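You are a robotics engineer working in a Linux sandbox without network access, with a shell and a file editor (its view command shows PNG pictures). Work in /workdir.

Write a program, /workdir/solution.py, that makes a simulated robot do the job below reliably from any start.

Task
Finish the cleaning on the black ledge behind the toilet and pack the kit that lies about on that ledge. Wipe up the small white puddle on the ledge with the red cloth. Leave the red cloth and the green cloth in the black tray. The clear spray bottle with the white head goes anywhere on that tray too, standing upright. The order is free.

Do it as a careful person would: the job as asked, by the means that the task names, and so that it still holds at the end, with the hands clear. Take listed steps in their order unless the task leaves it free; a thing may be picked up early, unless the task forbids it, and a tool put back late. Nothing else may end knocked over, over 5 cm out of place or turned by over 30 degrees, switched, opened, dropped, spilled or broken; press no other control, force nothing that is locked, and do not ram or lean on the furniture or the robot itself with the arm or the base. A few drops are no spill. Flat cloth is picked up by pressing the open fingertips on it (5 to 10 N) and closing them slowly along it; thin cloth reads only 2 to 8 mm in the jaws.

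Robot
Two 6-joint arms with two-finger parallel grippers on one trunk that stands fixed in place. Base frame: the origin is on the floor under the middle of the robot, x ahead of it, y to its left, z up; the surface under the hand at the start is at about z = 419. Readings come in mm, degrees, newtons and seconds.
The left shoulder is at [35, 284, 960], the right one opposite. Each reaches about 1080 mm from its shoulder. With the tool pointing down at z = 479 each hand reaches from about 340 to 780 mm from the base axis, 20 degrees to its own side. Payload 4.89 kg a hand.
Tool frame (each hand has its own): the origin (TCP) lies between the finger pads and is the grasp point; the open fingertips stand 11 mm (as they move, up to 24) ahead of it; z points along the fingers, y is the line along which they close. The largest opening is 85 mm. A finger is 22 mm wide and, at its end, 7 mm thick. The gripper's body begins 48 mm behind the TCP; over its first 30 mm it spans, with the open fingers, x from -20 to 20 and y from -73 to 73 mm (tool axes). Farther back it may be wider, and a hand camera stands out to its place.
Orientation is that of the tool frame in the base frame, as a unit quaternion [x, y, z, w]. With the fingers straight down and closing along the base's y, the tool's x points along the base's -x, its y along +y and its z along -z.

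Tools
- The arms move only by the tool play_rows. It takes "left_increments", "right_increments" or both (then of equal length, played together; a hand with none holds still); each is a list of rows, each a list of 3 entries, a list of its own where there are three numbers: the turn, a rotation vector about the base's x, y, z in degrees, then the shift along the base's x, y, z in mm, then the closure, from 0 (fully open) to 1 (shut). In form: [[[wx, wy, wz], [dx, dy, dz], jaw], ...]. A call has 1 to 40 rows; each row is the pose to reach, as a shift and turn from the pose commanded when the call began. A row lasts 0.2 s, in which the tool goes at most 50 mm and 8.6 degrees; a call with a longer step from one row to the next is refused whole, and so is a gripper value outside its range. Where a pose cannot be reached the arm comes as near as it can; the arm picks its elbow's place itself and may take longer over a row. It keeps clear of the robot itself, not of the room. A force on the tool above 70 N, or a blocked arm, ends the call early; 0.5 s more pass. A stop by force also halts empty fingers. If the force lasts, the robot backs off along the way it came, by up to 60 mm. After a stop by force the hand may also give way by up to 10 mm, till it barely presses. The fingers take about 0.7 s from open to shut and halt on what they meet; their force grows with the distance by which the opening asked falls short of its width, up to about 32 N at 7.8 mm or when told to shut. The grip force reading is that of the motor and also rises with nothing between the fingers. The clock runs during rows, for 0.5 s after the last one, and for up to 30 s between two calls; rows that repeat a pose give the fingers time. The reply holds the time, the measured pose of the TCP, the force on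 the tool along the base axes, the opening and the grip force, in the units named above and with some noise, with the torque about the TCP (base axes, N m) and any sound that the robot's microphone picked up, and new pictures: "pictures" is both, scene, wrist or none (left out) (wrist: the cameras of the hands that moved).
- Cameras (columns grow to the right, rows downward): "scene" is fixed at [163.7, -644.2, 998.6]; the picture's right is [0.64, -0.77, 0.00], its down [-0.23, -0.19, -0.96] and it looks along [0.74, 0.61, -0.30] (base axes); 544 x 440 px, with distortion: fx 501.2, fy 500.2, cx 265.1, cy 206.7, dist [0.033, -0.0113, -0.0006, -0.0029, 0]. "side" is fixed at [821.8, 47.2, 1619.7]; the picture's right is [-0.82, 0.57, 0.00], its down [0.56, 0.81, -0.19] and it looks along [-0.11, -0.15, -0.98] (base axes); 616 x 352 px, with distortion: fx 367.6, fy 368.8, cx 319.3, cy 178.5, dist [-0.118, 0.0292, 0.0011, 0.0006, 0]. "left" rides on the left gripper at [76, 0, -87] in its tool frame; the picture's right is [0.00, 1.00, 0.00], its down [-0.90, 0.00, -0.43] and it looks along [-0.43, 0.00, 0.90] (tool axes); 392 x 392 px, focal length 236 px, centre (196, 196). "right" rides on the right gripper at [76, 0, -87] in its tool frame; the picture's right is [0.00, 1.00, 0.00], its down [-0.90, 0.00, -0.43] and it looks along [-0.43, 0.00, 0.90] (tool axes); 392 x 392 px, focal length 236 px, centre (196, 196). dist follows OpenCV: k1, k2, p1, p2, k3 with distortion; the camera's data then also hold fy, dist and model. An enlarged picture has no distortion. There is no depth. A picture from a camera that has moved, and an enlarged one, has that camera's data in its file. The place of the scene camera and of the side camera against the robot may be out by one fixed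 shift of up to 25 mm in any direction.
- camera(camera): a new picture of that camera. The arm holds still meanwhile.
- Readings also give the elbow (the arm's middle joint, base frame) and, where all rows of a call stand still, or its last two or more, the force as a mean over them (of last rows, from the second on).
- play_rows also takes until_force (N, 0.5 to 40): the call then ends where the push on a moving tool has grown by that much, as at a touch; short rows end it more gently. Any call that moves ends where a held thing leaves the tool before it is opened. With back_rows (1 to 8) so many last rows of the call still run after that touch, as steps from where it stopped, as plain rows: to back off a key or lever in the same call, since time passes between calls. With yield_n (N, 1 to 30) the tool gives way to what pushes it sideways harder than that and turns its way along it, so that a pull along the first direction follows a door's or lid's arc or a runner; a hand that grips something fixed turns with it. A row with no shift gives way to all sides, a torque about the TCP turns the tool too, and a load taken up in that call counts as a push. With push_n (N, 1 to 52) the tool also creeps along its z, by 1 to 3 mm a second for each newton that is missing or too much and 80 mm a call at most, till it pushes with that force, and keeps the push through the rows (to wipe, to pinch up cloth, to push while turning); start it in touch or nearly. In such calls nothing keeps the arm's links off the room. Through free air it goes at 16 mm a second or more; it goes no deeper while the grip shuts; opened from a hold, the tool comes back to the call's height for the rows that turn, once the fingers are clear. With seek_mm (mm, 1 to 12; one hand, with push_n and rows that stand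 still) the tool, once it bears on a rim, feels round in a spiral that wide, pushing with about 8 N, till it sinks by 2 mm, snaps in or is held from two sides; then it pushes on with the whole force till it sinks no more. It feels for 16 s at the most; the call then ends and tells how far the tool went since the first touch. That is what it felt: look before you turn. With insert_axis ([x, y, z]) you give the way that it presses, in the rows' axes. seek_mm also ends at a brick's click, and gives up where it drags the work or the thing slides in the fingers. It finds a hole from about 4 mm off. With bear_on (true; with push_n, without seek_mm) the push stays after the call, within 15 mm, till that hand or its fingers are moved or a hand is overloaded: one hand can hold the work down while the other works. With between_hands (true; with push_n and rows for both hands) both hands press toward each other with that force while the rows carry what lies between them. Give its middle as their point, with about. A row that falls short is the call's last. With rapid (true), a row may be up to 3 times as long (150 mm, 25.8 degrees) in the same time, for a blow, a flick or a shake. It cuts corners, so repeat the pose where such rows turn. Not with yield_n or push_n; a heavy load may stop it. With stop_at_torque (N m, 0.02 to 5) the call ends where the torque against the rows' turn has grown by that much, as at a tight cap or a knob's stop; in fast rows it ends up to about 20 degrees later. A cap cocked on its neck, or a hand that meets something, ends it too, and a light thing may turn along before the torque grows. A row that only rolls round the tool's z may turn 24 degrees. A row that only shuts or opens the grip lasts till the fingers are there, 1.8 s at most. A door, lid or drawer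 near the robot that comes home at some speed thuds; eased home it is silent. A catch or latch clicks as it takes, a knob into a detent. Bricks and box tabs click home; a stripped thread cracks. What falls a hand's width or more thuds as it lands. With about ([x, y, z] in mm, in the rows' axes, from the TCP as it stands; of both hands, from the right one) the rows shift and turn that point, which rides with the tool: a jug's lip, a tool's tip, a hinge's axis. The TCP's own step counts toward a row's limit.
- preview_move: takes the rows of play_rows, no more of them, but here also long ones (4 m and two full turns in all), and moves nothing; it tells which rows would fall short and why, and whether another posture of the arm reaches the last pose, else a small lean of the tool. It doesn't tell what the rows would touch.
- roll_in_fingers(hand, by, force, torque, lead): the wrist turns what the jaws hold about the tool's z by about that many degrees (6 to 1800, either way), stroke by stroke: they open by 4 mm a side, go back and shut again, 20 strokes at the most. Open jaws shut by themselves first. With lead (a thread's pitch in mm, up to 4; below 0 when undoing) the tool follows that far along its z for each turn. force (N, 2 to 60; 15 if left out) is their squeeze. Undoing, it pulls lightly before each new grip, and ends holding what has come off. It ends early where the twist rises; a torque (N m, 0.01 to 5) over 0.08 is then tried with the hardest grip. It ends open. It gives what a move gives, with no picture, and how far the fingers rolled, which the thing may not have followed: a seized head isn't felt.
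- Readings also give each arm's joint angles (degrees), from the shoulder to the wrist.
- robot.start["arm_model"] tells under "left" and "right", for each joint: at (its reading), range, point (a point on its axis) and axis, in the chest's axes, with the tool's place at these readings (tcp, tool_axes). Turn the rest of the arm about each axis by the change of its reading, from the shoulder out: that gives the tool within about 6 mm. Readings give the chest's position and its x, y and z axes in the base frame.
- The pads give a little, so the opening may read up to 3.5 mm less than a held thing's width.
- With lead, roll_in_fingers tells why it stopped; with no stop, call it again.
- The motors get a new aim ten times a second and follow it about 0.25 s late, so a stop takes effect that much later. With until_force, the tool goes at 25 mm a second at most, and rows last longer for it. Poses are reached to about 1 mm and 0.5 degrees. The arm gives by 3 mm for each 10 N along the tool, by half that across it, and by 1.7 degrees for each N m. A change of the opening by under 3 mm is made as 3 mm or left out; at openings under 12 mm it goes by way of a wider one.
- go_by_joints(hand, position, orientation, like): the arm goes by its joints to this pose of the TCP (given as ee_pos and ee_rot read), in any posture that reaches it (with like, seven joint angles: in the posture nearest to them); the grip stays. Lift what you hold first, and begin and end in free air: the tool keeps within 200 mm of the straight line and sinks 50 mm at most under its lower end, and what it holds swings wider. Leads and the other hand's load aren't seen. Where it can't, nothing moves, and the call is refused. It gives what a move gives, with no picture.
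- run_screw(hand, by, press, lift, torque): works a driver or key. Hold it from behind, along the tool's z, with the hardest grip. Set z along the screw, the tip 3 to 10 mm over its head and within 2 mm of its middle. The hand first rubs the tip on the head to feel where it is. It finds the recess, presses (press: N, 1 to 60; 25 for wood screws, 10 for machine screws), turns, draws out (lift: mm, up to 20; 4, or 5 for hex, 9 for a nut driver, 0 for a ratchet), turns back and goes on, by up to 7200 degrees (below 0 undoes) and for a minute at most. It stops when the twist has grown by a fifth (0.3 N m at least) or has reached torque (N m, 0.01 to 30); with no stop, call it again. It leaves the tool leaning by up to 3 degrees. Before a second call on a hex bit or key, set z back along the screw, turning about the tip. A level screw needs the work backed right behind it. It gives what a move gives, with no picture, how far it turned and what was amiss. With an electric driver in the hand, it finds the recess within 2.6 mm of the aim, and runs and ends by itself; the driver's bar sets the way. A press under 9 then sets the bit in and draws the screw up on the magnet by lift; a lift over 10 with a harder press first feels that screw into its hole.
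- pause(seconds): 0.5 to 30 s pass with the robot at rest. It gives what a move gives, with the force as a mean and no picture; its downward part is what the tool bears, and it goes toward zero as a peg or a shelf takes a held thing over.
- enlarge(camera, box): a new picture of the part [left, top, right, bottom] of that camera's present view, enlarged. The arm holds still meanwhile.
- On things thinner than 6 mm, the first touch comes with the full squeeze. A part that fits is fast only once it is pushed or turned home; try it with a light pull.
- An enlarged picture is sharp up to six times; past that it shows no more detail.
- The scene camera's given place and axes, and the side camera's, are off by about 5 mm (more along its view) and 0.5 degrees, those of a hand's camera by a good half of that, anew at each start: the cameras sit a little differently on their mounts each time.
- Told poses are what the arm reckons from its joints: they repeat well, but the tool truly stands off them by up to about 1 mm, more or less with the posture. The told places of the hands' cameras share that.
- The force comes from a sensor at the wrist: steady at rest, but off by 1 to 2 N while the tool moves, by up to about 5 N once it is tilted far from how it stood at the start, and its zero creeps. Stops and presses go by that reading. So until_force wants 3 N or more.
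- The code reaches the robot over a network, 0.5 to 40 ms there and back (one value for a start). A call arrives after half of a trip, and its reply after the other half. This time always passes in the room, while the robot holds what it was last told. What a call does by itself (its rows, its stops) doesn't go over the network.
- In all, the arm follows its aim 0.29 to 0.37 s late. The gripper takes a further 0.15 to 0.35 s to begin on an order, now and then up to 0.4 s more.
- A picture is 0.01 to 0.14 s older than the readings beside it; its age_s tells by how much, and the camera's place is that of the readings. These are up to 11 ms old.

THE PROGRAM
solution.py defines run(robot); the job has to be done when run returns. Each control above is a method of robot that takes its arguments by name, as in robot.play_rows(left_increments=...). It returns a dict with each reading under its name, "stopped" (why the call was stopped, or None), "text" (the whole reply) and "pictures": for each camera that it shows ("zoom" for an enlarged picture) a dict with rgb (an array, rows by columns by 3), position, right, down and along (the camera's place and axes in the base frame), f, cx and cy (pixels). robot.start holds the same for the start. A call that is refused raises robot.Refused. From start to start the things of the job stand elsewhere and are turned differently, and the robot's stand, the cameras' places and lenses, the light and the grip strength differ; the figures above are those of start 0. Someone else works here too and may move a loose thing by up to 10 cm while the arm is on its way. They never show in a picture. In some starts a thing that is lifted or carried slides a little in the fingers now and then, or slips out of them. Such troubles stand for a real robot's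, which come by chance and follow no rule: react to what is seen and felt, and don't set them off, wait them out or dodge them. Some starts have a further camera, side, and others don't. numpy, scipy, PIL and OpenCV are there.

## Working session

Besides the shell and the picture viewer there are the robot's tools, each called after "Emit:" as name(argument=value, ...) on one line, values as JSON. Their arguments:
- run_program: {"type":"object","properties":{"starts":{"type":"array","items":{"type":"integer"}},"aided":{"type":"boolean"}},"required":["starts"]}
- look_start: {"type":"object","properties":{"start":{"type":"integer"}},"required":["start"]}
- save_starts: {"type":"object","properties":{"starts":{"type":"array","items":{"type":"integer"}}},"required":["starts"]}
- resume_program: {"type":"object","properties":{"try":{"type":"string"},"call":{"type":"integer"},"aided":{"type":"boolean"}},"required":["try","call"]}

Start 0 reads:
time_s: 0.0
left_ee_pos: [581.5, 186.9, 901.1]
left_ee_rot: [0.0, 1.0, 0.0, 0.0]
left_force: [0.0, 0.0, 0.0]
left_wrist_torque: [0.0, 0.0, 0.0]
left_opening: 85.3
left_gripper_force: 0.1
left_joint angles: [10.5, 18.0, 0.0, 106.3, 124.3, 90.0, 10.5]
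left_elbow: [188.1, 389.0, 1364.0]
right_ee_pos: [580.7, -295.8, 869.3]
right_ee_rot: [0.001, 1.0, 0.001, -0.001]
right_force: [0.0, 0.0, 0.0]
right_wrist_torque: [0.0, 0.0, 0.0]
right_opening: 85.3
right_gripper_force: 0.1
right_joint angles: [-1.1, 16.6, 0.0, 114.1, 130.6, 89.9, -1.1]
right_elbow: [182.2, -415.0, 1367.2]
chest position: [0.0, -0.0, 959.9]
chest axes: [[1.0, -0.0002, 0.0], [0.0002, 1.0, 0.0], [0.0, 0.0, 1.0]]
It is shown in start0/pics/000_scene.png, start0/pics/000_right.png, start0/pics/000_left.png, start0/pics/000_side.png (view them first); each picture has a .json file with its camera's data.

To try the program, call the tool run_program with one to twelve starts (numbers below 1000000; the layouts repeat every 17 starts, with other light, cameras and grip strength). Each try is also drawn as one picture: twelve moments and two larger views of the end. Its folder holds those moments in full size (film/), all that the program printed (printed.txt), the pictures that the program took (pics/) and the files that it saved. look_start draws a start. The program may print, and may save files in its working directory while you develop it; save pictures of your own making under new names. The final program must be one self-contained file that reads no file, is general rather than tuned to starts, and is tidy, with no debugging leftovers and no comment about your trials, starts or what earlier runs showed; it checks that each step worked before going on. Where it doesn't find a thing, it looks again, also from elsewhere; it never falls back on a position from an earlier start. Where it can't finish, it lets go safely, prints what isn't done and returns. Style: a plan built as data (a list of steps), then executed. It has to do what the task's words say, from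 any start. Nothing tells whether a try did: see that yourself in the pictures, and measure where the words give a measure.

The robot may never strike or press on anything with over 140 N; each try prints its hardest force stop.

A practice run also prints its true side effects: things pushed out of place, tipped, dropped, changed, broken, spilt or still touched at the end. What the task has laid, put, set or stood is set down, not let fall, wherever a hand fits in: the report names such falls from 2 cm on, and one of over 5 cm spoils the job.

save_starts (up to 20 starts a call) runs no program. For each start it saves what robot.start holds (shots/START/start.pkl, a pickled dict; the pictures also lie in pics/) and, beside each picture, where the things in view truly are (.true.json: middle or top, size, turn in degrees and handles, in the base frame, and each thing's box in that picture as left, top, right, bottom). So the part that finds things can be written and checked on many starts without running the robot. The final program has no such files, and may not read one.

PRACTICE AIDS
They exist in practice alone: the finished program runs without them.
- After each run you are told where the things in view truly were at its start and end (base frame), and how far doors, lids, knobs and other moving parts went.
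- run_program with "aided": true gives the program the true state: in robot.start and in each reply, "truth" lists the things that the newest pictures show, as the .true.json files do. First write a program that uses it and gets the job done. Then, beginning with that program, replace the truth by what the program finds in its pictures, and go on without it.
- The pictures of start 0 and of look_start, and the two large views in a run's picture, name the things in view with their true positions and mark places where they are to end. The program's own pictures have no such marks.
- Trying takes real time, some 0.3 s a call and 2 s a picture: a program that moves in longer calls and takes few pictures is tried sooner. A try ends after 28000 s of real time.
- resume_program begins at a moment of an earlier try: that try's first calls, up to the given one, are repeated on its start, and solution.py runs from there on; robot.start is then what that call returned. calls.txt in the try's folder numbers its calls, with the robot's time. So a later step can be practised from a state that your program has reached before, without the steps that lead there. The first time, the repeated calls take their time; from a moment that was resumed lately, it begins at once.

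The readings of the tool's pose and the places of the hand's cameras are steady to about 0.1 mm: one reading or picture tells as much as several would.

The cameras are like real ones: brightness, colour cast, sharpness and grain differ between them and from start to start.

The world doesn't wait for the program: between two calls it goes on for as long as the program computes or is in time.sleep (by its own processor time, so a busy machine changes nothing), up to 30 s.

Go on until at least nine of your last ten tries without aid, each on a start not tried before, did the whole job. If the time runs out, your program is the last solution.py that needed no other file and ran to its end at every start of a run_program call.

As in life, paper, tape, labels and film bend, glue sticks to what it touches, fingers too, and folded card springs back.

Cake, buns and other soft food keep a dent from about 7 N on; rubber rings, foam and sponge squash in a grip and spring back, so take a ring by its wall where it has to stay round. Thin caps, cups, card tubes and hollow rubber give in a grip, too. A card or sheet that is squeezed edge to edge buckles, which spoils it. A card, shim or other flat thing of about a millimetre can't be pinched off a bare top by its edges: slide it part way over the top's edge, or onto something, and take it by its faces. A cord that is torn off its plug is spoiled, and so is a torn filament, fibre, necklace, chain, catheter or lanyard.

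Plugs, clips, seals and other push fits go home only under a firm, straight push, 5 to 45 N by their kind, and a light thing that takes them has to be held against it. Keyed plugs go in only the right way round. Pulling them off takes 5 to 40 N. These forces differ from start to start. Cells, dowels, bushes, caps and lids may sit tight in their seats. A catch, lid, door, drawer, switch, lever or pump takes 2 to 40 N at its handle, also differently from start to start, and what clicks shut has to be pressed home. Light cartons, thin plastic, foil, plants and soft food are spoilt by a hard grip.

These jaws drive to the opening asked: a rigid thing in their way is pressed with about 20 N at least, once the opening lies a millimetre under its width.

```bash
cd /workdir; ls -laR . | head -50; for f in start0/pics/*.json; do echo $f; cat $f; echo; done; nproc; free -g; python3 -V
```

```text
.:
total 16
drwxr-xr-x  4 agent agent 4096 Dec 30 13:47 .
drwxr-xr-x 22 root  root  4096 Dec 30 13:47 ..
drwxr-xr-x  2 agent agent 4096 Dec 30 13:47 pics
drwxr-xr-x  3 agent agent 4096 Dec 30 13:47 start0

./pics:
total 8
drwxr-xr-x 2 agent agent 4096 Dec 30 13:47 .
drwxr-xr-x 4 agent agent 4096 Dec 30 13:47 ..

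./start0:
total 12
drwxr-xr-x 3 agent agent 4096 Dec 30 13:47 .
drwxr-xr-x 4 agent agent 4096 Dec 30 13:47 ..
drwxr-xr-x 2 agent agent 4096 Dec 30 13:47 pics

./start0/pics:
total 1012
drwxr-xr-x 2 agent agent   4096 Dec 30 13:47 .
drwxr-xr-x 3 agent agent   4096 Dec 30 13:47 ..
-rw-r--r-- 1 agent agent    192 Jan  1  1970 000_left.json
-rw-r--r-- 1 agent agent 188685 Jan  1  1970 000_left.png
-rw-r--r-- 1 agent agent    191 Jan  1  1970 000_right.json
-rw-r--r-- 1 agent agent 203491 Jan  1  1970 000_right.png
-rw-r--r-- 1 agent agent    275 Jan  1  1970 000_scene.json
-rw-r--r-- 1 agent agent 300263 Jan  1  1970 000_scene.png
-rw-r--r-- 1 agent agent    272 Jan  1  1970 000_side.json
-rw-r--r-- 1 agent agent 310763 Jan  1  1970 000_side.png
start0/pics/000_left.json
{"position": [505.7, 187.1, 988.0], "right": [0.0002, 1.0, 0.0002], "down": [0.9039, -0.0003, 0.4277], "along": [0.4277, 0.0001, -0.9039], "f": 235.6, "cx": 196.0, "cy": 196.0, "age_s": 0.049}
start0/pics/000_right.json
{"position": [504.4, -296.0, 955.4], "right": [0.0008, 1.0, 0.0011], "down": [0.9042, -0.0011, 0.427], "along": [0.427, 0.0007, -0.9042], "f": 235.6, "cx": 196.0, "cy": 196.0, "age_s": 0.022}
start0/pics/000_scene.json
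{"position": [163.7, -644.2, 998.6], "right": [0.6375, -0.7705, 0.0], "down": [-0.2275, -0.1882, -0.9554], "along": [0.7361, 0.6091, -0.2952], "f": 501.2, "cx": 265.1, "cy": 206.7, "fy": 500.2, "dist": [0.033, -0.0113, -0.0006, -0.0029, 0], "model": "radial", "age_s": 0.065}
start0/pics/000_side.json
{"position": [821.8, 47.2, 1619.7], "right": [-0.8217, 0.5699, 0.0], "down": [0.5598, 0.8072, -0.1872], "along": [-0.1067, -0.1538, -0.9823], "f": 367.6, "cx": 319.3, "cy": 178.5, "fy": 368.8, "dist": [-0.118, 0.0292, 0.0011, 0.0006, 0], "model": "radial", "age_s": 0.044}
2
               total        used        free      shared  buff/cache   available
Mem:               3           0           3           0           0           3
Swap:              0           0           0
Python 3.13.15
```

View /workdir/start0/pics/000_scene.png

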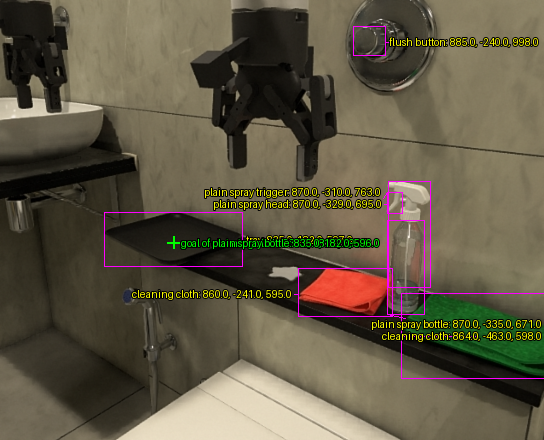

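View /workdir/start0/pics/000_right.png

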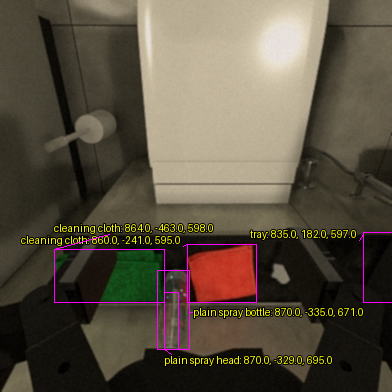

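View /workdir/start0/pics/000_left.png

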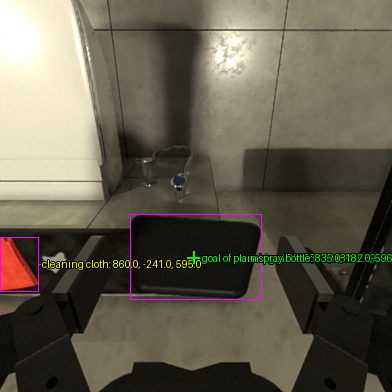

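View /workdir/start0/pics/000_side.png

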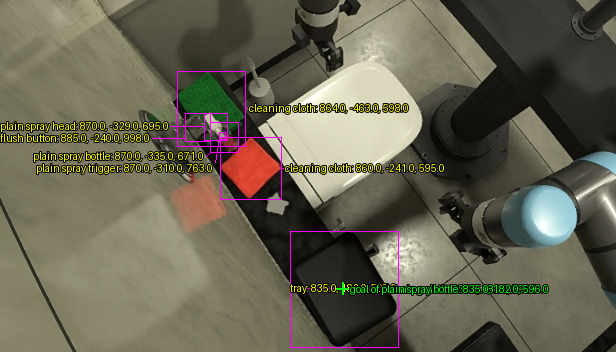

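Emit:
save_starts(starts=[0,1,2,3,4,5,6,7,8,9,10,11,12,13,14,15,16])

```text
shots/0: start.pkl, pics/000_scene.true.json, pics/000_right.true.json, pics/000_left.true.json, pics/000_side.true.json
shots/1: start.pkl, pics/000_scene.true.json, pics/000_right.true.json, pics/000_left.true.json, pics/000_side.true.json
shots/2: start.pkl, pics/000_scene.true.json, pics/000_right.true.json, pics/000_left.true.json, pics/000_side.true.json
shots/3: start.pkl, pics/000_scene.true.json, pics/000_right.true.json, pics/000_left.true.json, pics/000_side.true.json
shots/4: start.pkl, pics/000_scene.true.json, pics/000_right.true.json, pics/000_left.true.json, pics/000_side.true.json
shots/5: start.pkl, pics/000_scene.true.json, pics/000_right.true.json, pics/000_left.true.json, pics/000_side.true.json
shots/6: start.pkl, pics/000_scene.true.json, pics/000_right.true.json, pics/000_left.true.json, pics/000_side.true.json
shots/7: start.pkl, pics/000_scene.true.json, pics/000_right.true.json, pics/000_left.true.json, pics/000_side.true.json
shots/8: start.pkl, pics/000_scene.true.json, pics/000_right.true.json, pics/000_left.true.json, pics/000_side.true.json
shots/9: start.pkl, pics/000_scene.true.json, pics/000_right.true.json, pics/000_left.true.json, pics/000_side.true.json
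shots/10: start.pkl, pics/000_scene.true.json, pics/000_right.true.json, pics/000_left.true.json, pics/000_side.true.json
shots/11: start.pkl, pics/000_scene.true.json, pics/000_right.true.json, pics/000_left.true.json, pics/000_side.true.json
shots/12: start.pkl, pics/000_scene.true.json, pics/000_right.true.json, pics/000_left.true.json, pics/000_side.true.json
shots/13: start.pkl, pics/000_scene.true.json, pics/000_right.true.json, pics/000_left.true.json, pics/000_side.true.json
shots/14: start.pkl, pics/000_scene.true.json, pics/000_right.true.json, pics/000_left.true.json, pics/000_side.true.json
shots/15: start.pkl, pics/000_scene.true.json, pics/000_right.true.json, pics/000_left.true.json, pics/000_side.true.json
shots/16: start.pkl, pics/000_scene.true.json, pics/000_right.true.json, pics/000_left.true.json, pics/000_side.true.json
```

```bash
cd /workdir; ls; ls shots shots/0 shots/0/pics
```

```text
pics
shots
start0
shots:
0
1
10
11
12
13
14
15
16
2
3
4
5
6
7
8
9

shots/0:
pics
start.pkl

shots/0/pics:
000_left.json
000_left.png
000_left.true.json
000_right.json
000_right.png
000_right.true.json
000_scene.json
000_scene.png
000_scene.true.json
000_side.json
000_side.png
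000_side.true.json
```

```bash
cd /workdir; cat shots/0/pics/000_side.true.json; echo; python3 -c "
import pickle,pprint
d=pickle.load(open('shots/0/start.pkl','rb'))
for k,v in d.items():
    if k=='pictures':
        for c,p in v.items():
            print(c,{a:(b if a!='rgb' else b.shape) for a,b in p.items()})
    else: print(k, v)
"; python3 -c "import cv2,scipy,numpy;print(cv2.__version__,scipy.__version__,numpy.__version__)"; pip list 2>/dev/null
```

```text
{"time_s": 0.0, "things": [{"name": "cleaning cloth", "centre": [860.0, -241.0, 595.0], "corners": [[930.0, -291.0, 590.0], [912.0, -169.0, 592.0], [787.0, -190.0, 591.0], [807.0, -310.0, 607.0]], "top_z": 616.0, "own_corners": [[787.0, -190.0, 591.0], [786.0, -201.0, 591.0], [786.0, -199.0, 595.0], [792.0, -190.0, 596.0]], "lies_open": 0.27, "box": [220, 137, 281, 199]}, {"name": "tray", "centre": [835.0, 182.0, 597.0], "size": [255.0, 205.0, 16.0], "yaw": -95.0, "tilt": 0, "foot_top_z": [589.0, 605.0], "box": [290, 231, 398, 347]}, {"name": "cleaning cloth", "centre": [864.0, -463.0, 598.0], "corners": [[923.0, -556.0, 594.0], [924.0, -366.0, 591.0], [792.0, -377.0, 599.0], [804.0, -557.0, 609.0]], "top_z": 618.0, "own_corners": [[809.0, -363.0, 591.0], [807.0, -379.0, 596.0], [792.0, -377.0, 599.0], [817.0, -367.0, 605.0]], "lies_open": 0.28, "box": [177, 71, 245, 146]}, {"name": "plain spray bottle", "centre": [870.0, -335.0, 671.0], "size": [48.0, 47.0, 164.0], "yaw": -90.0, "tilt": 0, "foot_top_z": [589.0, 753.0], "box": [210, 122, 238, 152]}, {"name": "plain spray head", "centre": [870.0, -329.0, 695.0], "size": [64.0, 28.0, 197.0], "yaw": -90.0, "tilt": 0, "foot_top_z": [597.0, 794.0], "box": [204, 113, 227, 140]}, {"name": "plain spray trigger", "centre": [870.0, -310.0, 763.0], "handles": [[870.0,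 -304.0, 755.0]], "moves": "turns", "axis": [-1.0, 0.0, 0.0], "pivot": [870.0, -314.0, 780.0], "now": -0.0, "shut_open": [0.0, 22.0], "box": [219, 132, 225, 139]}, {"name": "flush button", "centre": [885.0, -240.0, 998.0], "handles": [[869.0, -240.0, 998.0]], "moves": "slides", "axis": [1.0, 0.0, 0.0], "now": -0.0, "shut_open": [0.0, 12.0], "box": [185, 113, 210, 141]}]}
stopped None
text time_s: 0.0
left_ee_pos: [581.5, 186.9, 901.1]
left_ee_rot: [0.0, 1.0, 0.0, 0.0]
left_force: [0.0, 0.0, 0.0]
left_wrist_torque: [0.0, 0.0, 0.0]
left_opening: 85.3
left_gripper_force: 0.1
left_joint angles: [10.5, 18.0, 0.0, 106.3, 124.3, 90.0, 10.5]
left_elbow: [188.1, 389.0, 1364.0]
right_ee_pos: [580.7, -295.8, 869.3]
right_ee_rot: [0.001, 1.0, 0.001, -0.001]
right_force: [0.0, 0.0, 0.0]
right_wrist_torque: [0.0, 0.0, 0.0]
right_opening: 85.3
right_gripper_force: 0.1
right_joint angles: [-1.1, 16.6, 0.0, 114.1, 130.6, 89.9, -1.1]
right_elbow: [182.2, -415.0, 1367.2]
chest position: [0.0, -0.0, 959.9]
chest axes: [[1.0, -0.0002, 0.0], [0.0002, 1.0, 0.0], [0.0, 0.0, 1.0]]
time_s 0.0
left_ee_pos [581.5, 186.9, 901.1]
left_ee_rot [0.0, 1.0, 0.0, 0.0]
left_force [0.0, 0.0, 0.0]
left_wrist_torque [0.0, 0.0, 0.0]
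left_opening 85.3
left_gripper_force 0.1
left_joint angles [10.5, 18.0, 0.0, 106.3, 124.3, 90.0, 10.5]
left_elbow [188.1, 389.0, 1364.0]
right_ee_pos [580.7, -295.8, 869.3]
right_ee_rot [0.001, 1.0, 0.001, -0.001]
right_force [0.0, 0.0, 0.0]
right_wrist_torque [0.0, 0.0, 0.0]
right_opening 85.3
right_gripper_force 0.1
right_joint angles [-1.1, 16.6, 0.0, 114.1, 130.6, 89.9, -1.1]
right_elbow [182.2, -415.0, 1367.2]
chest position [0.0, -0.0, 959.9]
chest axes [[1.0, -0.0002, 0.0], [0.0002, 1.0, 0.0], [0.0, 0.0, 1.0]]
scene {'position': array([ 163.7, -644.2,  998.6]), 'right': array([ 0.6375, -0.7705,  0.    ]), 'down': array([-0.2275, -0.1882, -0.9554]), 'along': array([ 0.7361,  0.6091, -0.2952]), 'f': 501.2, 'cx': 265.1, 'cy': 206.7, 'fy': 500.2, 'dist': array([ 0.033 , -0.0113, -0.0006, -0.0029,  0.    ]), 'model': 'radial', 'age_s': 0.065, 'rgb': (440, 544, 3)}
right {'position': array([ 504.4, -296. ,  955.4]), 'right': array([8.0e-04, 1.0e+00, 1.1e-03]), 'down': array([ 0.9042, -0.0011,  0.427 ]), 'along': array([ 4.270e-01,  7.000e-04, -9.042e-01]), 'f': 235.6, 'cx': 196.0, 'cy': 196.0, 'age_s': 0.022, 'rgb': (392, 392, 3)}
left {'position': array([505.7, 187.1, 988. ]), 'right': array([2.e-04, 1.e+00, 2.e-04]), 'down': array([ 9.039e-01, -3.000e-04,  4.277e-01]), 'along': array([ 4.277e-01,  1.000e-04, -9.039e-01]), 'f': 235.6, 'cx': 196.0, 'cy': 196.0, 'age_s': 0.049, 'rgb': (392, 392, 3)}
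side {'position': array([ 821.8,   47.2, 1619.7]), 'right': array([-0.8217,  0.5699,  0.    ]), 'down': array([ 0.5598,  0.8072, -0.1872]), 'along': array([-0.1067, -0.1538, -0.9823]), 'f': 367.6, 'cx': 319.3, 'cy': 178.5, 'fy': 368.8, 'dist': array([-0.118 ,  0.0292,  0.0011,  0.0006,  0.    ]), 'model': 'radial', 'age_s': 0.044, 'rgb': (352, 616, 3)}
arm_model {'left': {'at': [10.5, 18.05, 0.0, 106.27, 124.28, 89.98, 10.48], 'range': [[-170.0, 170.0], [-95.0, 112.0], [0.0, 0.0], [2.0, 164.0], [-66.0, 273.0], [-170.0, 170.0], [-175.0, 175.0]], 'point': [[60.0, 420.0, 0.0], [34.9, 284.3, 0.0], [34.9, 284.3, 0.0], [188.2, 389.1, 404.1], [506.6, 330.1, 183.1], [483.4, 205.3, 183.1], [581.7, 187.0, 83.0]], 'axis': [[0.0, 0.0, -1.0], [0.1822, 0.9833, 0.0], [0.0, 0.0, 0.0], [0.1822, 0.9833, 0.0], [-0.1822, -0.9833, 0.0], [0.9833, -0.1822, -0.0005], [0.0006, 0.0003, 1.0]], 'slides': [False, False, False, False, False, False, False], 'tcp': [581.6, 187.0, -59.0], 'tool_axes': [[-1.0, 0.0003, 0.0006], [0.0003, 1.0, -0.0003], [-0.0006, -0.0003, -1.0]]}, 'right': {'at': [-1.1, 16.62, 0.0, 114.1, 130.64, 89.94, -1.06], 'range': [[-170.0, 170.0], [-95.0, 112.0], [0.0, 0.0], [2.0, 164.0], [-66.0, 273.0], [-170.0, 170.0], [-175.0, 175.0]], 'point': [[60.0, -420.0, 0.0], [62.7, -282.0, 0.0], [62.7, -282.0, 0.0], [181.7, -415.3, 407.3], [478.7, -421.1, 151.5], [481.2, -294.1, 151.5], [581.0, -295.9, 51.4]], 'axis': [[0.0, 0.0, 1.0], [0.0192, 0.9998, 0.0], [0.0, 0.0, 0.0], [0.0192, 0.9998, 0.0], [-0.0192, -0.9998, 0.0], [-0.9998, 0.0192, 0.0014], [-0.0014, 0.001, -1.0]], 'slides': [False, False, False, False, False, False, False], 'tcp': [580.8, -295.8, -90.6], 'tool_axes': [[-1.0, 0.0007, 0.0014], [0.0007, 1.0, 0.001], [-0.0014, 0.001, -1.0]]}}
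4.12.0 1.16.1 2.3.5
```

```bash
cd /workdir; cat > summ.py <<'E'
import json,pickle,glob,sys
import numpy as np
for s in map(int,sys.argv[1:]):
    d=pickle.load(open(f'shots/{s}/start.pkl','rb'))
    th={}
    for f in sorted(glob.glob(f'shots/{s}/pics/*.true.json')):
        for t in json.load(open(f))['things']:
            th[(t['name'],tuple(t['centre']))]=t
    print('---',s,'L',d['left_ee_pos'],d['left_ee_rot'],'R',d['right_ee_pos'],d['right_ee_rot'],list(d['pictures']), 'chest',d['chest position'],d['chest axes'][0])
    print('   scene',d['pictures']['scene']['position'],d['pictures']['scene']['rgb'].shape, d['pictures']['left']['rgb'].shape,d['pictures']['left']['f'])
    for k,t in sorted(th.items()):
        if 'cloth' in k[0]: print('  ',k,t['corners'],t['top_z'],t['lies_open'])
        elif 'size' in t: print('  ',k,t['size'],t['yaw'],t['foot_top_z'])
        else: print('  ',k,t.get('handles'),t.get('axis'))
E
python3 summ.py $(seq 0 16)
```

```text
--- 0 L [581.5, 186.9, 901.1] [0.0, 1.0, 0.0, 0.0] R [580.7, -295.8, 869.3] [0.001, 1.0, 0.001, -0.001] ['scene', 'right', 'left', 'side'] chest [0.0, -0.0, 959.9] [1.0, -0.0002, 0.0]
   scene [ 163.7 -644.2  998.6] (440, 544, 3) (392, 392, 3) 235.6
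   ('cleaning cloth', (860.0, -241.0, 595.0)) [[930.0, -291.0, 590.0], [912.0, -169.0, 592.0], [787.0, -190.0, 591.0], [807.0, -310.0, 607.0]] 616.0 0.27
   ('cleaning cloth', (864.0, -463.0, 598.0)) [[923.0, -556.0, 594.0], [924.0, -366.0, 591.0], [792.0, -377.0, 599.0], [804.0, -557.0, 609.0]] 618.0 0.28
   ('flush button', (885.0, -240.0, 998.0)) [[869.0, -240.0, 998.0]] [1.0, 0.0, 0.0]
   ('plain spray bottle', (870.0, -335.0, 671.0)) [48.0, 47.0, 164.0] -90.0 [589.0, 753.0]
   ('plain spray head', (870.0, -329.0, 695.0)) [64.0, 28.0, 197.0] -90.0 [597.0, 794.0]
   ('plain spray trigger', (870.0, -310.0, 763.0)) [[870.0, -304.0, 755.0]] [-1.0, 0.0, 0.0]
   ('tray', (835.0, 182.0, 597.0)) [255.0, 205.0, 16.0] -95.0 [589.0, 605.0]
--- 1 L [590.3, 155.4, 835.0] [-0.001, 1.0, 0.002, -0.001] R [581.8, -422.6, 930.8] [0.0, 1.0, 0.0, 0.0] ['scene', 'right', 'left', 'side'] chest [0.0, 0.0, 960.1] [1.0, 0.0, 0.0]
   scene [ 264.9 -708.5 1052.3] (440, 544, 3) (392, 392, 3) 235.6
   ('cleaning cloth', (910.0, -241.0, 595.0)) [[980.0, -291.0, 590.0], [962.0, -169.0, 592.0], [837.0, -189.0, 591.0], [857.0, -309.0, 607.0]] 616.0 0.27
   ('cleaning cloth', (914.0, -463.0, 598.0)) [[973.0, -556.0, 594.0], [974.0, -366.0, 591.0], [842.0, -377.0, 599.0], [854.0, -557.0, 609.0]] 618.0 0.28
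   ('flush button', (935.0, -240.0, 998.0)) [[919.0, -240.0, 998.0]] [1.0, 0.0, 0.0]
   ('hand spray', (768.0, 152.0, 445.0)) [35.0, 72.0, 183.0] -90.0 [354.0, 537.0]
   ('hand spray trigger', (810.0, 152.0, 465.0)) [[819.0, 152.0, 443.0]] [0.0, 1.0, 0.0]
   ('plain spray bottle', (920.0, -335.0, 671.0)) [48.0, 47.0, 164.0] -90.0 [589.0, 753.0]
   ('plain spray head', (920.0, -329.0, 695.0)) [64.0, 28.0, 197.0] -90.0 [597.0, 794.0]
   ('plain spray trigger', (920.0, -310.0, 763.0)) [[920.0, -304.0, 755.0]] [-1.0, 0.0, 0.0]
   ('squeegee', (690.0, -860.0, 812.0)) [250.0, 180.0, 25.0] -2.0 [800.0, 825.0]
   ('tray', (864.0, 159.0, 597.0)) [255.0, 205.0, 16.0] -98.0 [589.0, 605.0]
--- 2 L [587.9, 200.5, 856.2] [-0.001, 1.0, 0.0, 0.0] R [621.5, -298.3, 890.2] [0.0, 1.0, 0.0, 0.0] ['scene', 'right', 'left', 'side'] chest [0.1, 0.1, 960.0] [1.0, -0.0002, 0.0]
   scene [  95.7 -569.9 1039.8] (440, 544, 3) (392, 392, 3) 235.6
   ('cleaning cloth', (810.0, -191.0, 595.0)) [[880.0, -241.0, 590.0], [862.0, -119.0, 592.0], [737.0, -140.0, 591.0], [757.0, -260.0, 607.0]] 616.0 0.27
   ('cleaning cloth', (814.0, -413.0, 598.0)) [[873.0, -506.0, 594.0], [874.0, -316.0, 591.0], [742.0, -327.0, 599.0], [754.0, -507.0, 609.0]] 618.0 0.28
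   ('flush button', (835.0, -190.0, 998.0)) [[819.0, -190.0, 998.0]] [1.0, 0.0, 0.0]
   ('hand spray', (668.0, 202.0, 445.0)) [35.0, 72.0, 183.0] -90.0 [354.0, 537.0]
   ('hand spray trigger', (710.0, 202.0, 465.0)) [[719.0, 202.0, 443.0]] [0.0, 1.0, 0.0]
   ('plain spray bottle', (820.0, -285.0, 671.0)) [48.0, 47.0, 164.0] -90.0 [589.0, 753.0]
   ('plain spray head', (820.0, -279.0, 695.0)) [64.0, 28.0, 197.0] -90.0 [597.0, 794.0]
   ('plain spray trigger', (820.0, -260.0, 763.0)) [[820.0, -254.0, 755.0]] [-1.0, 0.0, 0.0]
   ('tray', (769.0, 242.0, 597.0)) [255.0, 205.0, 16.0] 79.0 [589.0, 605.0]
--- 3 L [752.9, 249.9, 837.8] [0.0, 1.0, -0.001, 0.0] R [662.6, -346.1, 862.6] [0.0, 1.0, 0.0, 0.0] ['scene', 'right', 'left', 'side'] chest [0.2, 0.1, 959.9] [1.0, 0.0, 0.0]
   scene [ 100.  -835.6 1149.4] (440, 544, 3) (392, 392, 3) 235.6
   ('cleaning cloth', (960.0, -141.0, 595.0)) [[1030.0, -191.0, 590.0], [1012.0, -69.0, 592.0], [887.0, -89.0, 591.0], [907.0, -209.0, 607.0]] 616.0 0.27
   ('cleaning cloth', (964.0, -363.0, 598.0)) [[1023.0, -456.0, 594.0], [1024.0, -266.0, 591.0], [892.0, -277.0, 599.0], [904.0, -457.0, 609.0]] 618.0 0.28
   ('flush button', (985.0, -140.0, 998.0)) [[969.0, -140.0, 998.0]] [1.0, 0.0, 0.0]
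   ('hand spray', (818.0, 252.0, 445.0)) [35.0, 72.0, 183.0] -90.0 [354.0, 537.0]
   ('hand spray trigger', (860.0, 252.0, 465.0)) [[869.0, 252.0, 443.0]] [0.0, 1.0, 0.0]
   ('plain spray bottle', (970.0, -235.0, 671.0)) [48.0, 47.0, 164.0] -90.0 [589.0, 753.0]
   ('plain spray head', (970.0, -229.0, 695.0)) [64.0, 28.0, 197.0] -90.0 [597.0, 794.0]
   ('plain spray trigger', (970.0, -210.0, 763.0)) [[970.0, -204.0, 755.0]] [-1.0, 0.0, 0.0]
   ('squeegee', (740.0, -760.0, 812.0)) [250.0, 180.0, 25.0] -2.0 [800.0, 825.0]
   ('tray', (919.0, 270.0, 597.0)) [255.0, 205.0, 16.0] -2.0 [589.0, 605.0]
--- 4 L [578.8, 185.8, 894.6] [0.0, 1.0, 0.0, 0.001] R [686.0, -327.3, 902.2] [0.001, 1.0, 0.001, 0.0] ['scene', 'right', 'left', 'side'] chest [-0.0, -0.1, 960.1] [1.0, -0.0002, 0.0]
   scene [  28.9 -890.6 1005.1] (440, 544, 3) (392, 392, 3) 235.6
   ('cleaning cloth', (910.0, -141.0, 595.0)) [[980.0, -191.0, 590.0], [962.0, -69.0, 592.0], [837.0, -90.0, 591.0], [857.0, -210.0, 607.0]] 616.0 0.27
   ('cleaning cloth', (914.0, -363.0, 598.0)) [[973.0, -456.0, 594.0], [974.0, -266.0, 591.0], [842.0, -277.0, 599.0], [854.0, -457.0, 609.0]] 618.0 0.28
   ('flush button', (935.0, -140.0, 998.0)) [[919.0, -140.0, 998.0]] [1.0, 0.0, 0.0]
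   ('plain spray bottle', (920.0, -235.0, 671.0)) [48.0, 47.0, 164.0] -90.0 [589.0, 753.0]
   ('plain spray head', (920.0, -229.0, 695.0)) [64.0, 28.0, 197.0] -90.0 [597.0, 794.0]
   ('plain spray trigger', (920.0, -210.0, 763.0)) [[920.0, -204.0, 755.0]] [-1.0, 0.0, 0.0]
   ('tray', (869.0, 223.0, 597.0)) [255.0, 205.0, 16.0] -103.0 [589.0, 605.0]
--- 5 L [579.0, 208.4, 920.9] [0.0, 1.0, 0.0, 0.0] R [632.0, -336.5, 867.5] [-0.001, 1.0, -0.001, 0.0] ['scene', 'right', 'left', 'side'] chest [-0.0, 0.1, 959.9] [1.0, -0.0002, 0.0]
   scene [  97.4 -594.5  952. ] (440, 544, 3) (392, 392, 3) 235.6
   ('cleaning cloth', (810.0, -191.0, 595.0)) [[880.0, -241.0, 590.0], [862.0, -119.0, 592.0], [737.0, -140.0, 591.0], [757.0, -260.0, 607.0]] 616.0 0.27
   ('cleaning cloth', (814.0, -413.0, 598.0)) [[873.0, -506.0, 594.0], [874.0, -316.0, 591.0], [742.0, -327.0, 599.0], [754.0, -507.0, 609.0]] 618.0 0.28
   ('flush button', (835.0, -190.0, 998.0)) [[819.0, -190.0, 998.0]] [1.0, 0.0, 0.0]
   ('plain spray bottle', (820.0, -285.0, 671.0)) [48.0, 47.0, 164.0] -90.0 [589.0, 753.0]
   ('plain spray head', (820.0, -279.0, 695.0)) [64.0, 28.0, 197.0] -90.0 [597.0, 794.0]
   ('plain spray trigger', (820.0, -260.0, 763.0)) [[820.0, -254.0, 755.0]] [-1.0, 0.0, 0.0]
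   ('tray', (775.0, 221.0, 597.0)) [255.0, 205.0, 16.0] -101.0 [589.0, 605.0]
--- 6 L [679.2, 281.3, 848.6] [0.0, 1.0, 0.0, 0.001] R [677.6, -326.8, 893.9] [0.0, 1.0, 0.0, 0.0] ['scene', 'right', 'left', 'side'] chest [0.2, -0.1, 960.0] [1.0, -0.0002, 0.0]
   scene [ -15.3 -718.9 1097.6] (440, 544, 3) (392, 392, 3) 235.6
   ('cleaning cloth', (960.0, -141.0, 595.0)) [[1030.0, -191.0, 590.0], [1012.0, -69.0, 592.0], [887.0, -90.0, 591.0], [907.0, -210.0, 607.0]] 616.0 0.27
   ('cleaning cloth', (964.0, -363.0, 598.0)) [[1023.0, -456.0, 594.0], [1024.0, -266.0, 591.0], [892.0, -277.0, 599.0], [904.0, -457.0, 609.0]] 618.0 0.28
   ('flush button', (985.0, -140.0, 998.0)) [[969.0, -140.0, 998.0]] [1.0, 0.0, 0.0]
   ('hand spray', (818.0, 252.0, 445.0)) [35.0, 72.0, 183.0] -90.0 [354.0, 537.0]
   ('hand spray trigger', (860.0, 252.0, 465.0)) [[869.0, 252.0, 443.0]] [0.0, 1.0, 0.0]
   ('plain spray bottle', (970.0, -235.0, 671.0)) [48.0, 47.0, 164.0] -90.0 [589.0, 753.0]
   ('plain spray head', (970.0, -229.0, 695.0)) [64.0, 28.0, 197.0] -90.0 [597.0, 794.0]
   ('plain spray trigger', (970.0, -210.0, 763.0)) [[970.0, -204.0, 755.0]] [-1.0, 0.0, 0.0]
   ('squeegee', (740.0, -760.0, 812.0)) [250.0, 180.0, 25.0] -2.0 [800.0, 825.0]
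   ('tray', (921.0, 206.0, 597.0)) [255.0, 205.0, 16.0] 179.0 [589.0, 605.0]
--- 7 L [640.0, 90.8, 879.8] [0.0, 1.0, 0.0, 0.0] R [563.7, -289.0, 876.2] [-0.001, 1.0, 0.0, 0.0] ['scene', 'right', 'left', 'side'] chest [0.1, -0.0, 960.1] [1.0, -0.0002, 0.0]
   scene [431.4 621.1 985.7] (440, 544, 3) (392, 392, 3) 235.6
   ('cleaning cloth', (910.0, -241.0, 595.0)) [[980.0, -291.0, 590.0], [962.0, -169.0, 592.0], [837.0, -190.0, 591.0], [857.0, -310.0, 607.0]] 616.0 0.27
   ('cleaning cloth', (914.0, -463.0, 598.0)) [[973.0, -556.0, 594.0], [974.0, -366.0, 591.0], [842.0, -377.0, 599.0], [854.0, -557.0, 609.0]] 618.0 0.28
   ('flush button', (935.0, -240.0, 998.0)) [[919.0, -240.0, 998.0]] [1.0, 0.0, 0.0]
   ('hand spray', (768.0, 152.0, 445.0)) [35.0, 72.0, 183.0] -90.0 [354.0, 537.0]
   ('plain spray bottle', (920.0, -335.0, 671.0)) [48.0, 47.0, 164.0] -90.0 [589.0, 753.0]
   ('plain spray head', (920.0, -329.0, 695.0)) [64.0, 28.0, 197.0] -90.0 [597.0, 794.0]
   ('plain spray trigger', (920.0, -310.0, 763.0)) [[920.0, -304.0, 755.0]] [-1.0, 0.0, 0.0]
   ('tray', (892.0, 117.0, 597.0)) [255.0, 205.0, 16.0] -90.0 [589.0, 605.0]
--- 8 L [622.8, 133.3, 843.7] [0.0, 1.0, 0.0, 0.0] R [640.8, -386.2, 850.2] [0.0, 1.0, 0.0, 0.0] ['scene', 'right', 'left', 'side'] chest [0.1, -0.1, 959.8] [1.0, 0.0, 0.0]
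   scene [ 170.  -547.8 1060. ] (440, 544, 3) (392, 392, 3) 235.6
   ('cleaning cloth', (910.0, -241.0, 595.0)) [[980.0, -291.0, 590.0], [962.0, -169.0, 592.0], [837.0, -189.0, 591.0], [857.0, -309.0, 607.0]] 616.0 0.27
   ('cleaning cloth', (914.0, -463.0, 598.0)) [[973.0, -556.0, 594.0], [974.0, -366.0, 591.0], [842.0, -377.0, 599.0], [854.0, -557.0, 609.0]] 618.0 0.28
   ('flush button', (935.0, -240.0, 998.0)) [[919.0, -240.0, 998.0]] [1.0, 0.0, 0.0]
   ('hand spray', (768.0, 152.0, 445.0)) [35.0, 72.0, 183.0] -90.0 [354.0, 537.0]
   ('hand spray trigger', (810.0, 152.0, 465.0)) [[819.0, 152.0, 443.0]] [0.0, 1.0, 0.0]
   ('plain spray bottle', (920.0, -335.0, 671.0)) [48.0, 47.0, 164.0] -90.0 [589.0, 753.0]
   ('plain spray head', (920.0, -329.0, 695.0)) [64.0, 28.0, 197.0] -90.0 [597.0, 794.0]
   ('plain spray trigger', (920.0, -310.0, 763.0)) [[920.0, -304.0, 755.0]] [-1.0, 0.0, 0.0]
   ('tray', (885.0, 105.0, 597.0)) [255.0, 205.0, 16.0] -94.0 [589.0, 605.0]
--- 9 L [768.8, 209.9, 828.7] [0.001, 1.0, 0.0, 0.0] R [686.3, -337.8, 921.4] [0.0, 1.0, 0.0, 0.0] ['scene', 'right', 'left', 'side'] chest [0.0, 0.1, 959.9] [1.0, -0.0002, 0.0]
   scene [ -16.8 -832.4 1222.5] (440, 544, 3) (392, 392, 3) 235.6
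   ('cleaning cloth', (860.0, -191.0, 595.0)) [[930.0, -241.0, 590.0], [912.0, -119.0, 592.0], [787.0, -140.0, 591.0], [807.0, -260.0, 607.0]] 616.0 0.27
   ('cleaning cloth', (864.0, -413.0, 598.0)) [[923.0, -506.0, 594.0], [924.0, -316.0, 591.0], [792.0, -327.0, 599.0], [804.0, -507.0, 609.0]] 618.0 0.28
   ('flush button', (885.0, -190.0, 998.0)) [[869.0, -190.0, 998.0]] [1.0, 0.0, 0.0]
   ('hand spray', (718.0, 202.0, 445.0)) [35.0, 72.0, 183.0] -90.0 [354.0, 537.0]
   ('hand spray trigger', (760.0, 202.0, 465.0)) [[769.0, 202.0, 443.0]] [0.0, 1.0, 0.0]
   ('plain spray bottle', (870.0, -285.0, 671.0)) [48.0, 47.0, 164.0] -90.0 [589.0, 753.0]
   ('plain spray head', (870.0, -279.0, 695.0)) [64.0, 28.0, 197.0] -90.0 [597.0, 794.0]
   ('plain spray trigger', (870.0, -260.0, 763.0)) [[870.0, -254.0, 755.0]] [-1.0, 0.0, 0.0]
   ('tray', (816.0, 199.0, 597.0)) [255.0, 205.0, 16.0] -106.0 [589.0, 605.0]
--- 10 L [711.9, 171.2, 844.2] [0.001, 1.0, 0.0, 0.0] R [553.8, -320.0, 934.8] [0.0, 1.0, 0.0, 0.0] ['scene', 'right', 'left', 'side'] chest [0.1, 0.1, 959.9] [1.0, -0.0002, 0.0]
   scene [275.9 606.2 941.2] (440, 544, 3) (392, 392, 3) 235.6
   ('cleaning cloth', (910.0, -191.0, 595.0)) [[980.0, -241.0, 590.0], [962.0, -119.0, 592.0], [837.0, -140.0, 591.0], [857.0, -260.0, 607.0]] 616.0 0.27
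   ('cleaning cloth', (914.0, -413.0, 598.0)) [[973.0, -506.0, 594.0], [974.0, -316.0, 591.0], [842.0, -327.0, 599.0], [854.0, -507.0, 609.0]] 618.0 0.28
   ('flush button', (935.0, -190.0, 998.0)) [[919.0, -190.0, 998.0]] [1.0, 0.0, 0.0]
   ('hand spray', (768.0, 202.0, 445.0)) [35.0, 72.0, 183.0] -90.0 [354.0, 537.0]
   ('hand spray trigger', (810.0, 202.0, 465.0)) [[819.0, 202.0, 443.0]] [0.0, 1.0, 0.0]
   ('plain spray bottle', (920.0, -285.0, 671.0)) [48.0, 47.0, 164.0] -90.0 [589.0, 753.0]
   ('plain spray head', (920.0, -279.0, 695.0)) [64.0, 28.0, 197.0] -90.0 [597.0, 794.0]
   ('plain spray trigger', (920.0, -260.0, 763.0)) [[920.0, -254.0, 755.0]] [-1.0, 0.0, 0.0]
   ('tray', (882.0, 170.0, 597.0)) [255.0, 205.0, 16.0] -97.0 [589.0, 605.0]
--- 11 L [695.7, 220.4, 845.0] [0.0, 1.0, 0.0, 0.0] R [676.5, -278.6, 890.1] [0.0, 1.0, 0.0, 0.0] ['scene', 'right', 'left', 'side'] chest [0.0, -0.1, 959.9] [1.0, -0.0002, 0.0]
   scene [ -71.3 -729.7 1076.9] (440, 544, 3) (392, 392, 3) 235.6
   ('cleaning cloth', (910.0, -141.0, 595.0)) [[980.0, -191.0, 590.0], [962.0, -69.0, 592.0], [837.0, -90.0, 591.0], [857.0, -210.0, 607.0]] 616.0 0.27
   ('cleaning cloth', (914.0, -363.0, 598.0)) [[973.0, -456.0, 594.0], [974.0, -266.0, 591.0], [842.0, -277.0, 599.0], [854.0, -457.0, 609.0]] 618.0 0.28
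   ('flush button', (935.0, -140.0, 998.0)) [[919.0, -140.0, 998.0]] [1.0, 0.0, 0.0]
   ('hand spray', (768.0, 252.0, 445.0)) [35.0, 72.0, 183.0] -90.0 [354.0, 537.0]
   ('hand spray trigger', (810.0, 252.0, 465.0)) [[819.0, 252.0, 443.0]] [0.0, 1.0, 0.0]
   ('plain spray bottle', (920.0, -235.0, 671.0)) [48.0, 47.0, 164.0] -90.0 [589.0, 753.0]
   ('plain spray head', (920.0, -229.0, 695.0)) [64.0, 28.0, 197.0] -90.0 [597.0, 794.0]
   ('plain spray trigger', (920.0, -210.0, 763.0)) [[920.0, -204.0, 755.0]] [-1.0, 0.0, 0.0]
   ('tray', (879.0, 224.0, 597.0)) [255.0, 205.0, 16.0] 96.0 [589.0, 605.0]
--- 12 L [635.1, 179.5, 841.0] [0.001, 1.0, 0.0, -0.001] R [630.5, -319.9, 893.7] [0.003, 1.0, 0.001, 0.002] ['scene', 'right', 'left', 'side'] chest [0.2, 0.1, 960.2] [1.0, -0.0002, 0.0]
   scene [ -320.7 -1112.3  1369.6] (440, 544, 3) (392, 392, 3) 235.6
   ('cleaning cloth', (810.0, -191.0, 595.0)) [[880.0, -241.0, 590.0], [862.0, -119.0, 592.0], [737.0, -140.0, 591.0], [757.0, -260.0, 607.0]] 616.0 0.27
   ('cleaning cloth', (814.0, -413.0, 598.0)) [[873.0, -506.0, 594.0], [874.0, -316.0, 591.0], [742.0, -327.0, 599.0], [754.0, -507.0, 609.0]] 618.0 0.28
   ('flush button', (835.0, -190.0, 998.0)) [[819.0, -190.0, 998.0]] [1.0, 0.0, 0.0]
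   ('hand spray', (668.0, 202.0, 445.0)) [35.0, 72.0, 183.0] -90.0 [354.0, 537.0]
   ('hand spray trigger', (710.0, 202.0, 465.0)) [[719.0, 202.0, 443.0]] [0.0, 1.0, 0.0]
   ('plain spray bottle', (820.0, -285.0, 671.0)) [48.0, 47.0, 164.0] -90.0 [589.0, 753.0]
   ('plain spray head', (820.0, -279.0, 695.0)) [64.0, 28.0, 197.0] -90.0 [597.0, 794.0]
   ('plain spray trigger', (820.0, -260.0, 763.0)) [[820.0, -254.0, 755.0]] [-1.0, 0.0, 0.0]
   ('tray', (766.0, 209.0, 597.0)) [255.0, 205.0, 16.0] 99.0 [589.0, 605.0]
--- 13 L [652.0, 190.0, 931.4] [0.0, 1.0, 0.0, 0.0] R [566.0, -307.4, 876.2] [0.0, 1.0, 0.0, 0.001] ['scene', 'right', 'left', 'side'] chest [0.0, 0.2, 960.1] [1.0, -0.0002, 0.0]
   scene [ -43.2 -950.4 1107.4] (440, 544, 3) (392, 392, 3) 235.6
   ('cleaning cloth', (960.0, -291.0, 595.0)) [[1030.0, -341.0, 590.0], [1012.0, -219.0, 592.0], [887.0, -240.0, 591.0], [907.0, -360.0, 607.0]] 616.0 0.27
   ('cleaning cloth', (964.0, -513.0, 598.0)) [[1023.0, -606.0, 594.0], [1024.0, -416.0, 591.0], [892.0, -427.0, 599.0], [904.0, -607.0, 609.0]] 618.0 0.28
   ('flush button', (985.0, -290.0, 998.0)) [[969.0, -290.0, 998.0]] [1.0, 0.0, 0.0]
   ('plain spray bottle', (970.0, -385.0, 671.0)) [48.0, 47.0, 164.0] -90.0 [589.0, 753.0]
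   ('plain spray head', (970.0, -379.0, 695.0)) [64.0, 28.0, 197.0] -90.0 [597.0, 794.0]
   ('plain spray trigger', (970.0, -360.0, 763.0)) [[970.0, -354.0, 755.0]] [-1.0, 0.0, 0.0]
   ('tray', (909.0, 47.0, 597.0)) [255.0, 205.0, 16.0] -95.0 [589.0, 605.0]
--- 14 L [544.2, 131.8, 901.2] [0.0, 1.0, 0.0, -0.001] R [623.2, -290.2, 888.8] [-0.001, 1.0, 0.0, 0.001] ['scene', 'right', 'left', 'side'] chest [0.1, -0.2, 960.0] [1.0, -0.0002, 0.0]
   scene [ 598.4  744.9 1016.2] (440, 544, 3) (392, 392, 3) 235.6
   ('cleaning cloth', (960.0, -191.0, 595.0)) [[1030.0, -241.0, 590.0], [1012.0, -119.0, 592.0], [887.0, -140.0, 591.0], [907.0, -260.0, 607.0]] 616.0 0.27
   ('cleaning cloth', (964.0, -413.0, 598.0)) [[1023.0, -506.0, 594.0], [1024.0, -316.0, 591.0], [892.0, -327.0, 599.0], [904.0, -507.0, 609.0]] 618.0 0.28
   ('flush button', (985.0, -190.0, 998.0)) [[969.0, -190.0, 998.0]] [1.0, 0.0, 0.0]
   ('plain spray bottle', (970.0, -285.0, 671.0)) [48.0, 47.0, 164.0] -90.0 [589.0, 753.0]
   ('plain spray head', (970.0, -279.0, 695.0)) [64.0, 28.0, 197.0] -90.0 [597.0, 794.0]
   ('plain spray trigger', (970.0, -260.0, 763.0)) [[970.0, -254.0, 755.0]] [-1.0, 0.0, 0.0]
   ('tray', (923.0, 169.0, 597.0)) [255.0, 205.0, 16.0] 97.0 [589.0, 605.0]
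--- 15 L [620.5, 143.0, 917.7] [0.0, 1.0, 0.0, 0.0] R [583.4, -457.4, 911.8] [0.0, 1.0, 0.0, 0.0] ['scene', 'right', 'left', 'side'] chest [-0.0, 0.0, 959.9] [1.0, 0.0, 0.0]
   scene [ 325.3 -789.3  988.3] (440, 544, 3) (392, 392, 3) 235.6
   ('cleaning cloth', (860.0, -241.0, 595.0)) [[930.0, -291.0, 590.0], [912.0, -169.0, 592.0], [787.0, -189.0, 591.0], [807.0, -309.0, 607.0]] 616.0 0.27
   ('cleaning cloth', (864.0, -463.0, 598.0)) [[923.0, -556.0, 594.0], [924.0, -366.0, 591.0], [792.0, -377.0, 599.0], [804.0, -557.0, 609.0]] 618.0 0.28
   ('flush button', (885.0, -240.0, 998.0)) [[869.0, -240.0, 998.0]] [1.0, 0.0, 0.0]
   ('plain spray bottle', (870.0, -335.0, 671.0)) [48.0, 47.0, 164.0] -90.0 [589.0, 753.0]
   ('plain spray head', (870.0, -329.0, 695.0)) [64.0, 28.0, 197.0] -90.0 [597.0, 794.0]
   ('plain spray trigger', (870.0, -310.0, 763.0)) [[870.0, -304.0, 755.0]] [-1.0, 0.0, 0.0]
   ('tray', (843.0, 109.0, 597.0)) [255.0, 205.0, 16.0] 90.0 [589.0, 605.0]
--- 16 L [648.6, 288.0, 839.7] [0.0, 1.0, 0.0, 0.0] R [641.8, -341.4, 867.4] [0.0, 1.0, 0.0, 0.0] ['scene', 'right', 'left', 'side'] chest [0.1, -0.1, 960.1] [1.0, 0.0, 0.0]
   scene [ 380.3 -669.7  936. ] (440, 544, 3) (392, 392, 3) 235.6
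   ('cleaning cloth', (960.0, -91.0, 595.0)) [[1030.0, -141.0, 590.0], [1012.0, -19.0, 592.0], [887.0, -39.0, 591.0], [907.0, -159.0, 607.0]] 616.0 0.27
   ('cleaning cloth', (964.0, -313.0, 598.0)) [[1023.0, -406.0, 594.0], [1024.0, -216.0, 591.0], [892.0, -227.0, 599.0], [904.0, -407.0, 609.0]] 618.0 0.28
   ('flush button', (985.0, -90.0, 998.0)) [[969.0, -90.0, 998.0]] [1.0, 0.0, 0.0]
   ('hand spray', (818.0, 302.0, 445.0)) [35.0, 72.0, 183.0] -90.0 [354.0, 537.0]
   ('hand spray trigger', (860.0, 302.0, 465.0)) [[869.0, 302.0, 443.0]] [0.0, 1.0, 0.0]
   ('plain spray bottle', (970.0, -185.0, 671.0)) [48.0, 47.0, 164.0] -90.0 [589.0, 753.0]
   ('plain spray head', (970.0, -179.0, 695.0)) [64.0, 28.0, 197.0] -90.0 [597.0, 794.0]
   ('plain spray trigger', (970.0, -160.0, 763.0)) [[970.0, -154.0, 755.0]] [-1.0, 0.0, 0.0]
   ('squeegee', (740.0, -710.0, 812.0)) [250.0, 180.0, 25.0] -2.0 [800.0, 825.0]
   ('tray', (925.0, 266.0, 597.0)) [255.0, 205.0, 16.0] 95.0 [589.0, 605.0]
```

```bash
cd /workdir; mkdir -p v; cat > mont.py <<'E'
import pickle,sys,cv2,numpy as np
cam=sys.argv[1]; out=sys.argv[2]; ss=list(map(int,sys.argv[3:]))
ims=[]
for s in ss:
    d=pickle.load(open(f'shots/{s}/start.pkl','rb'))
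    if cam not in d['pictures']: continue
    im=d['pictures'][cam]['rgb'][:,:,::-1].copy()
    im=cv2.resize(im,(480,int(480*im.shape[0]/im.shape[1])))
    c=np.zeros((480 if cam in('left','right') else 400,480,3),np.uint8); h=min(len(c),len(im)); c[:h]=im[:h]
    cv2.putText(c,str(s),(5,20),0,0.7,(0,255,255),2); ims.append(c)
while len(ims)%3: ims.append(ims[0]*0)
cv2.imwrite(out,np.vstack([np.hstack(ims[i:i+3]) for i in range(0,len(ims),3)]))
E
python3 mont.py scene v/scene_a.png 0 1 2 3 4 5 6 7 8; python3 mont.py scene v/scene_b.png 9 10 11 12 13 14 15 16; python3 mont.py side v/side_a.png 0 1 2 3 4 5 6 7 8
```

```text
(no output)
```

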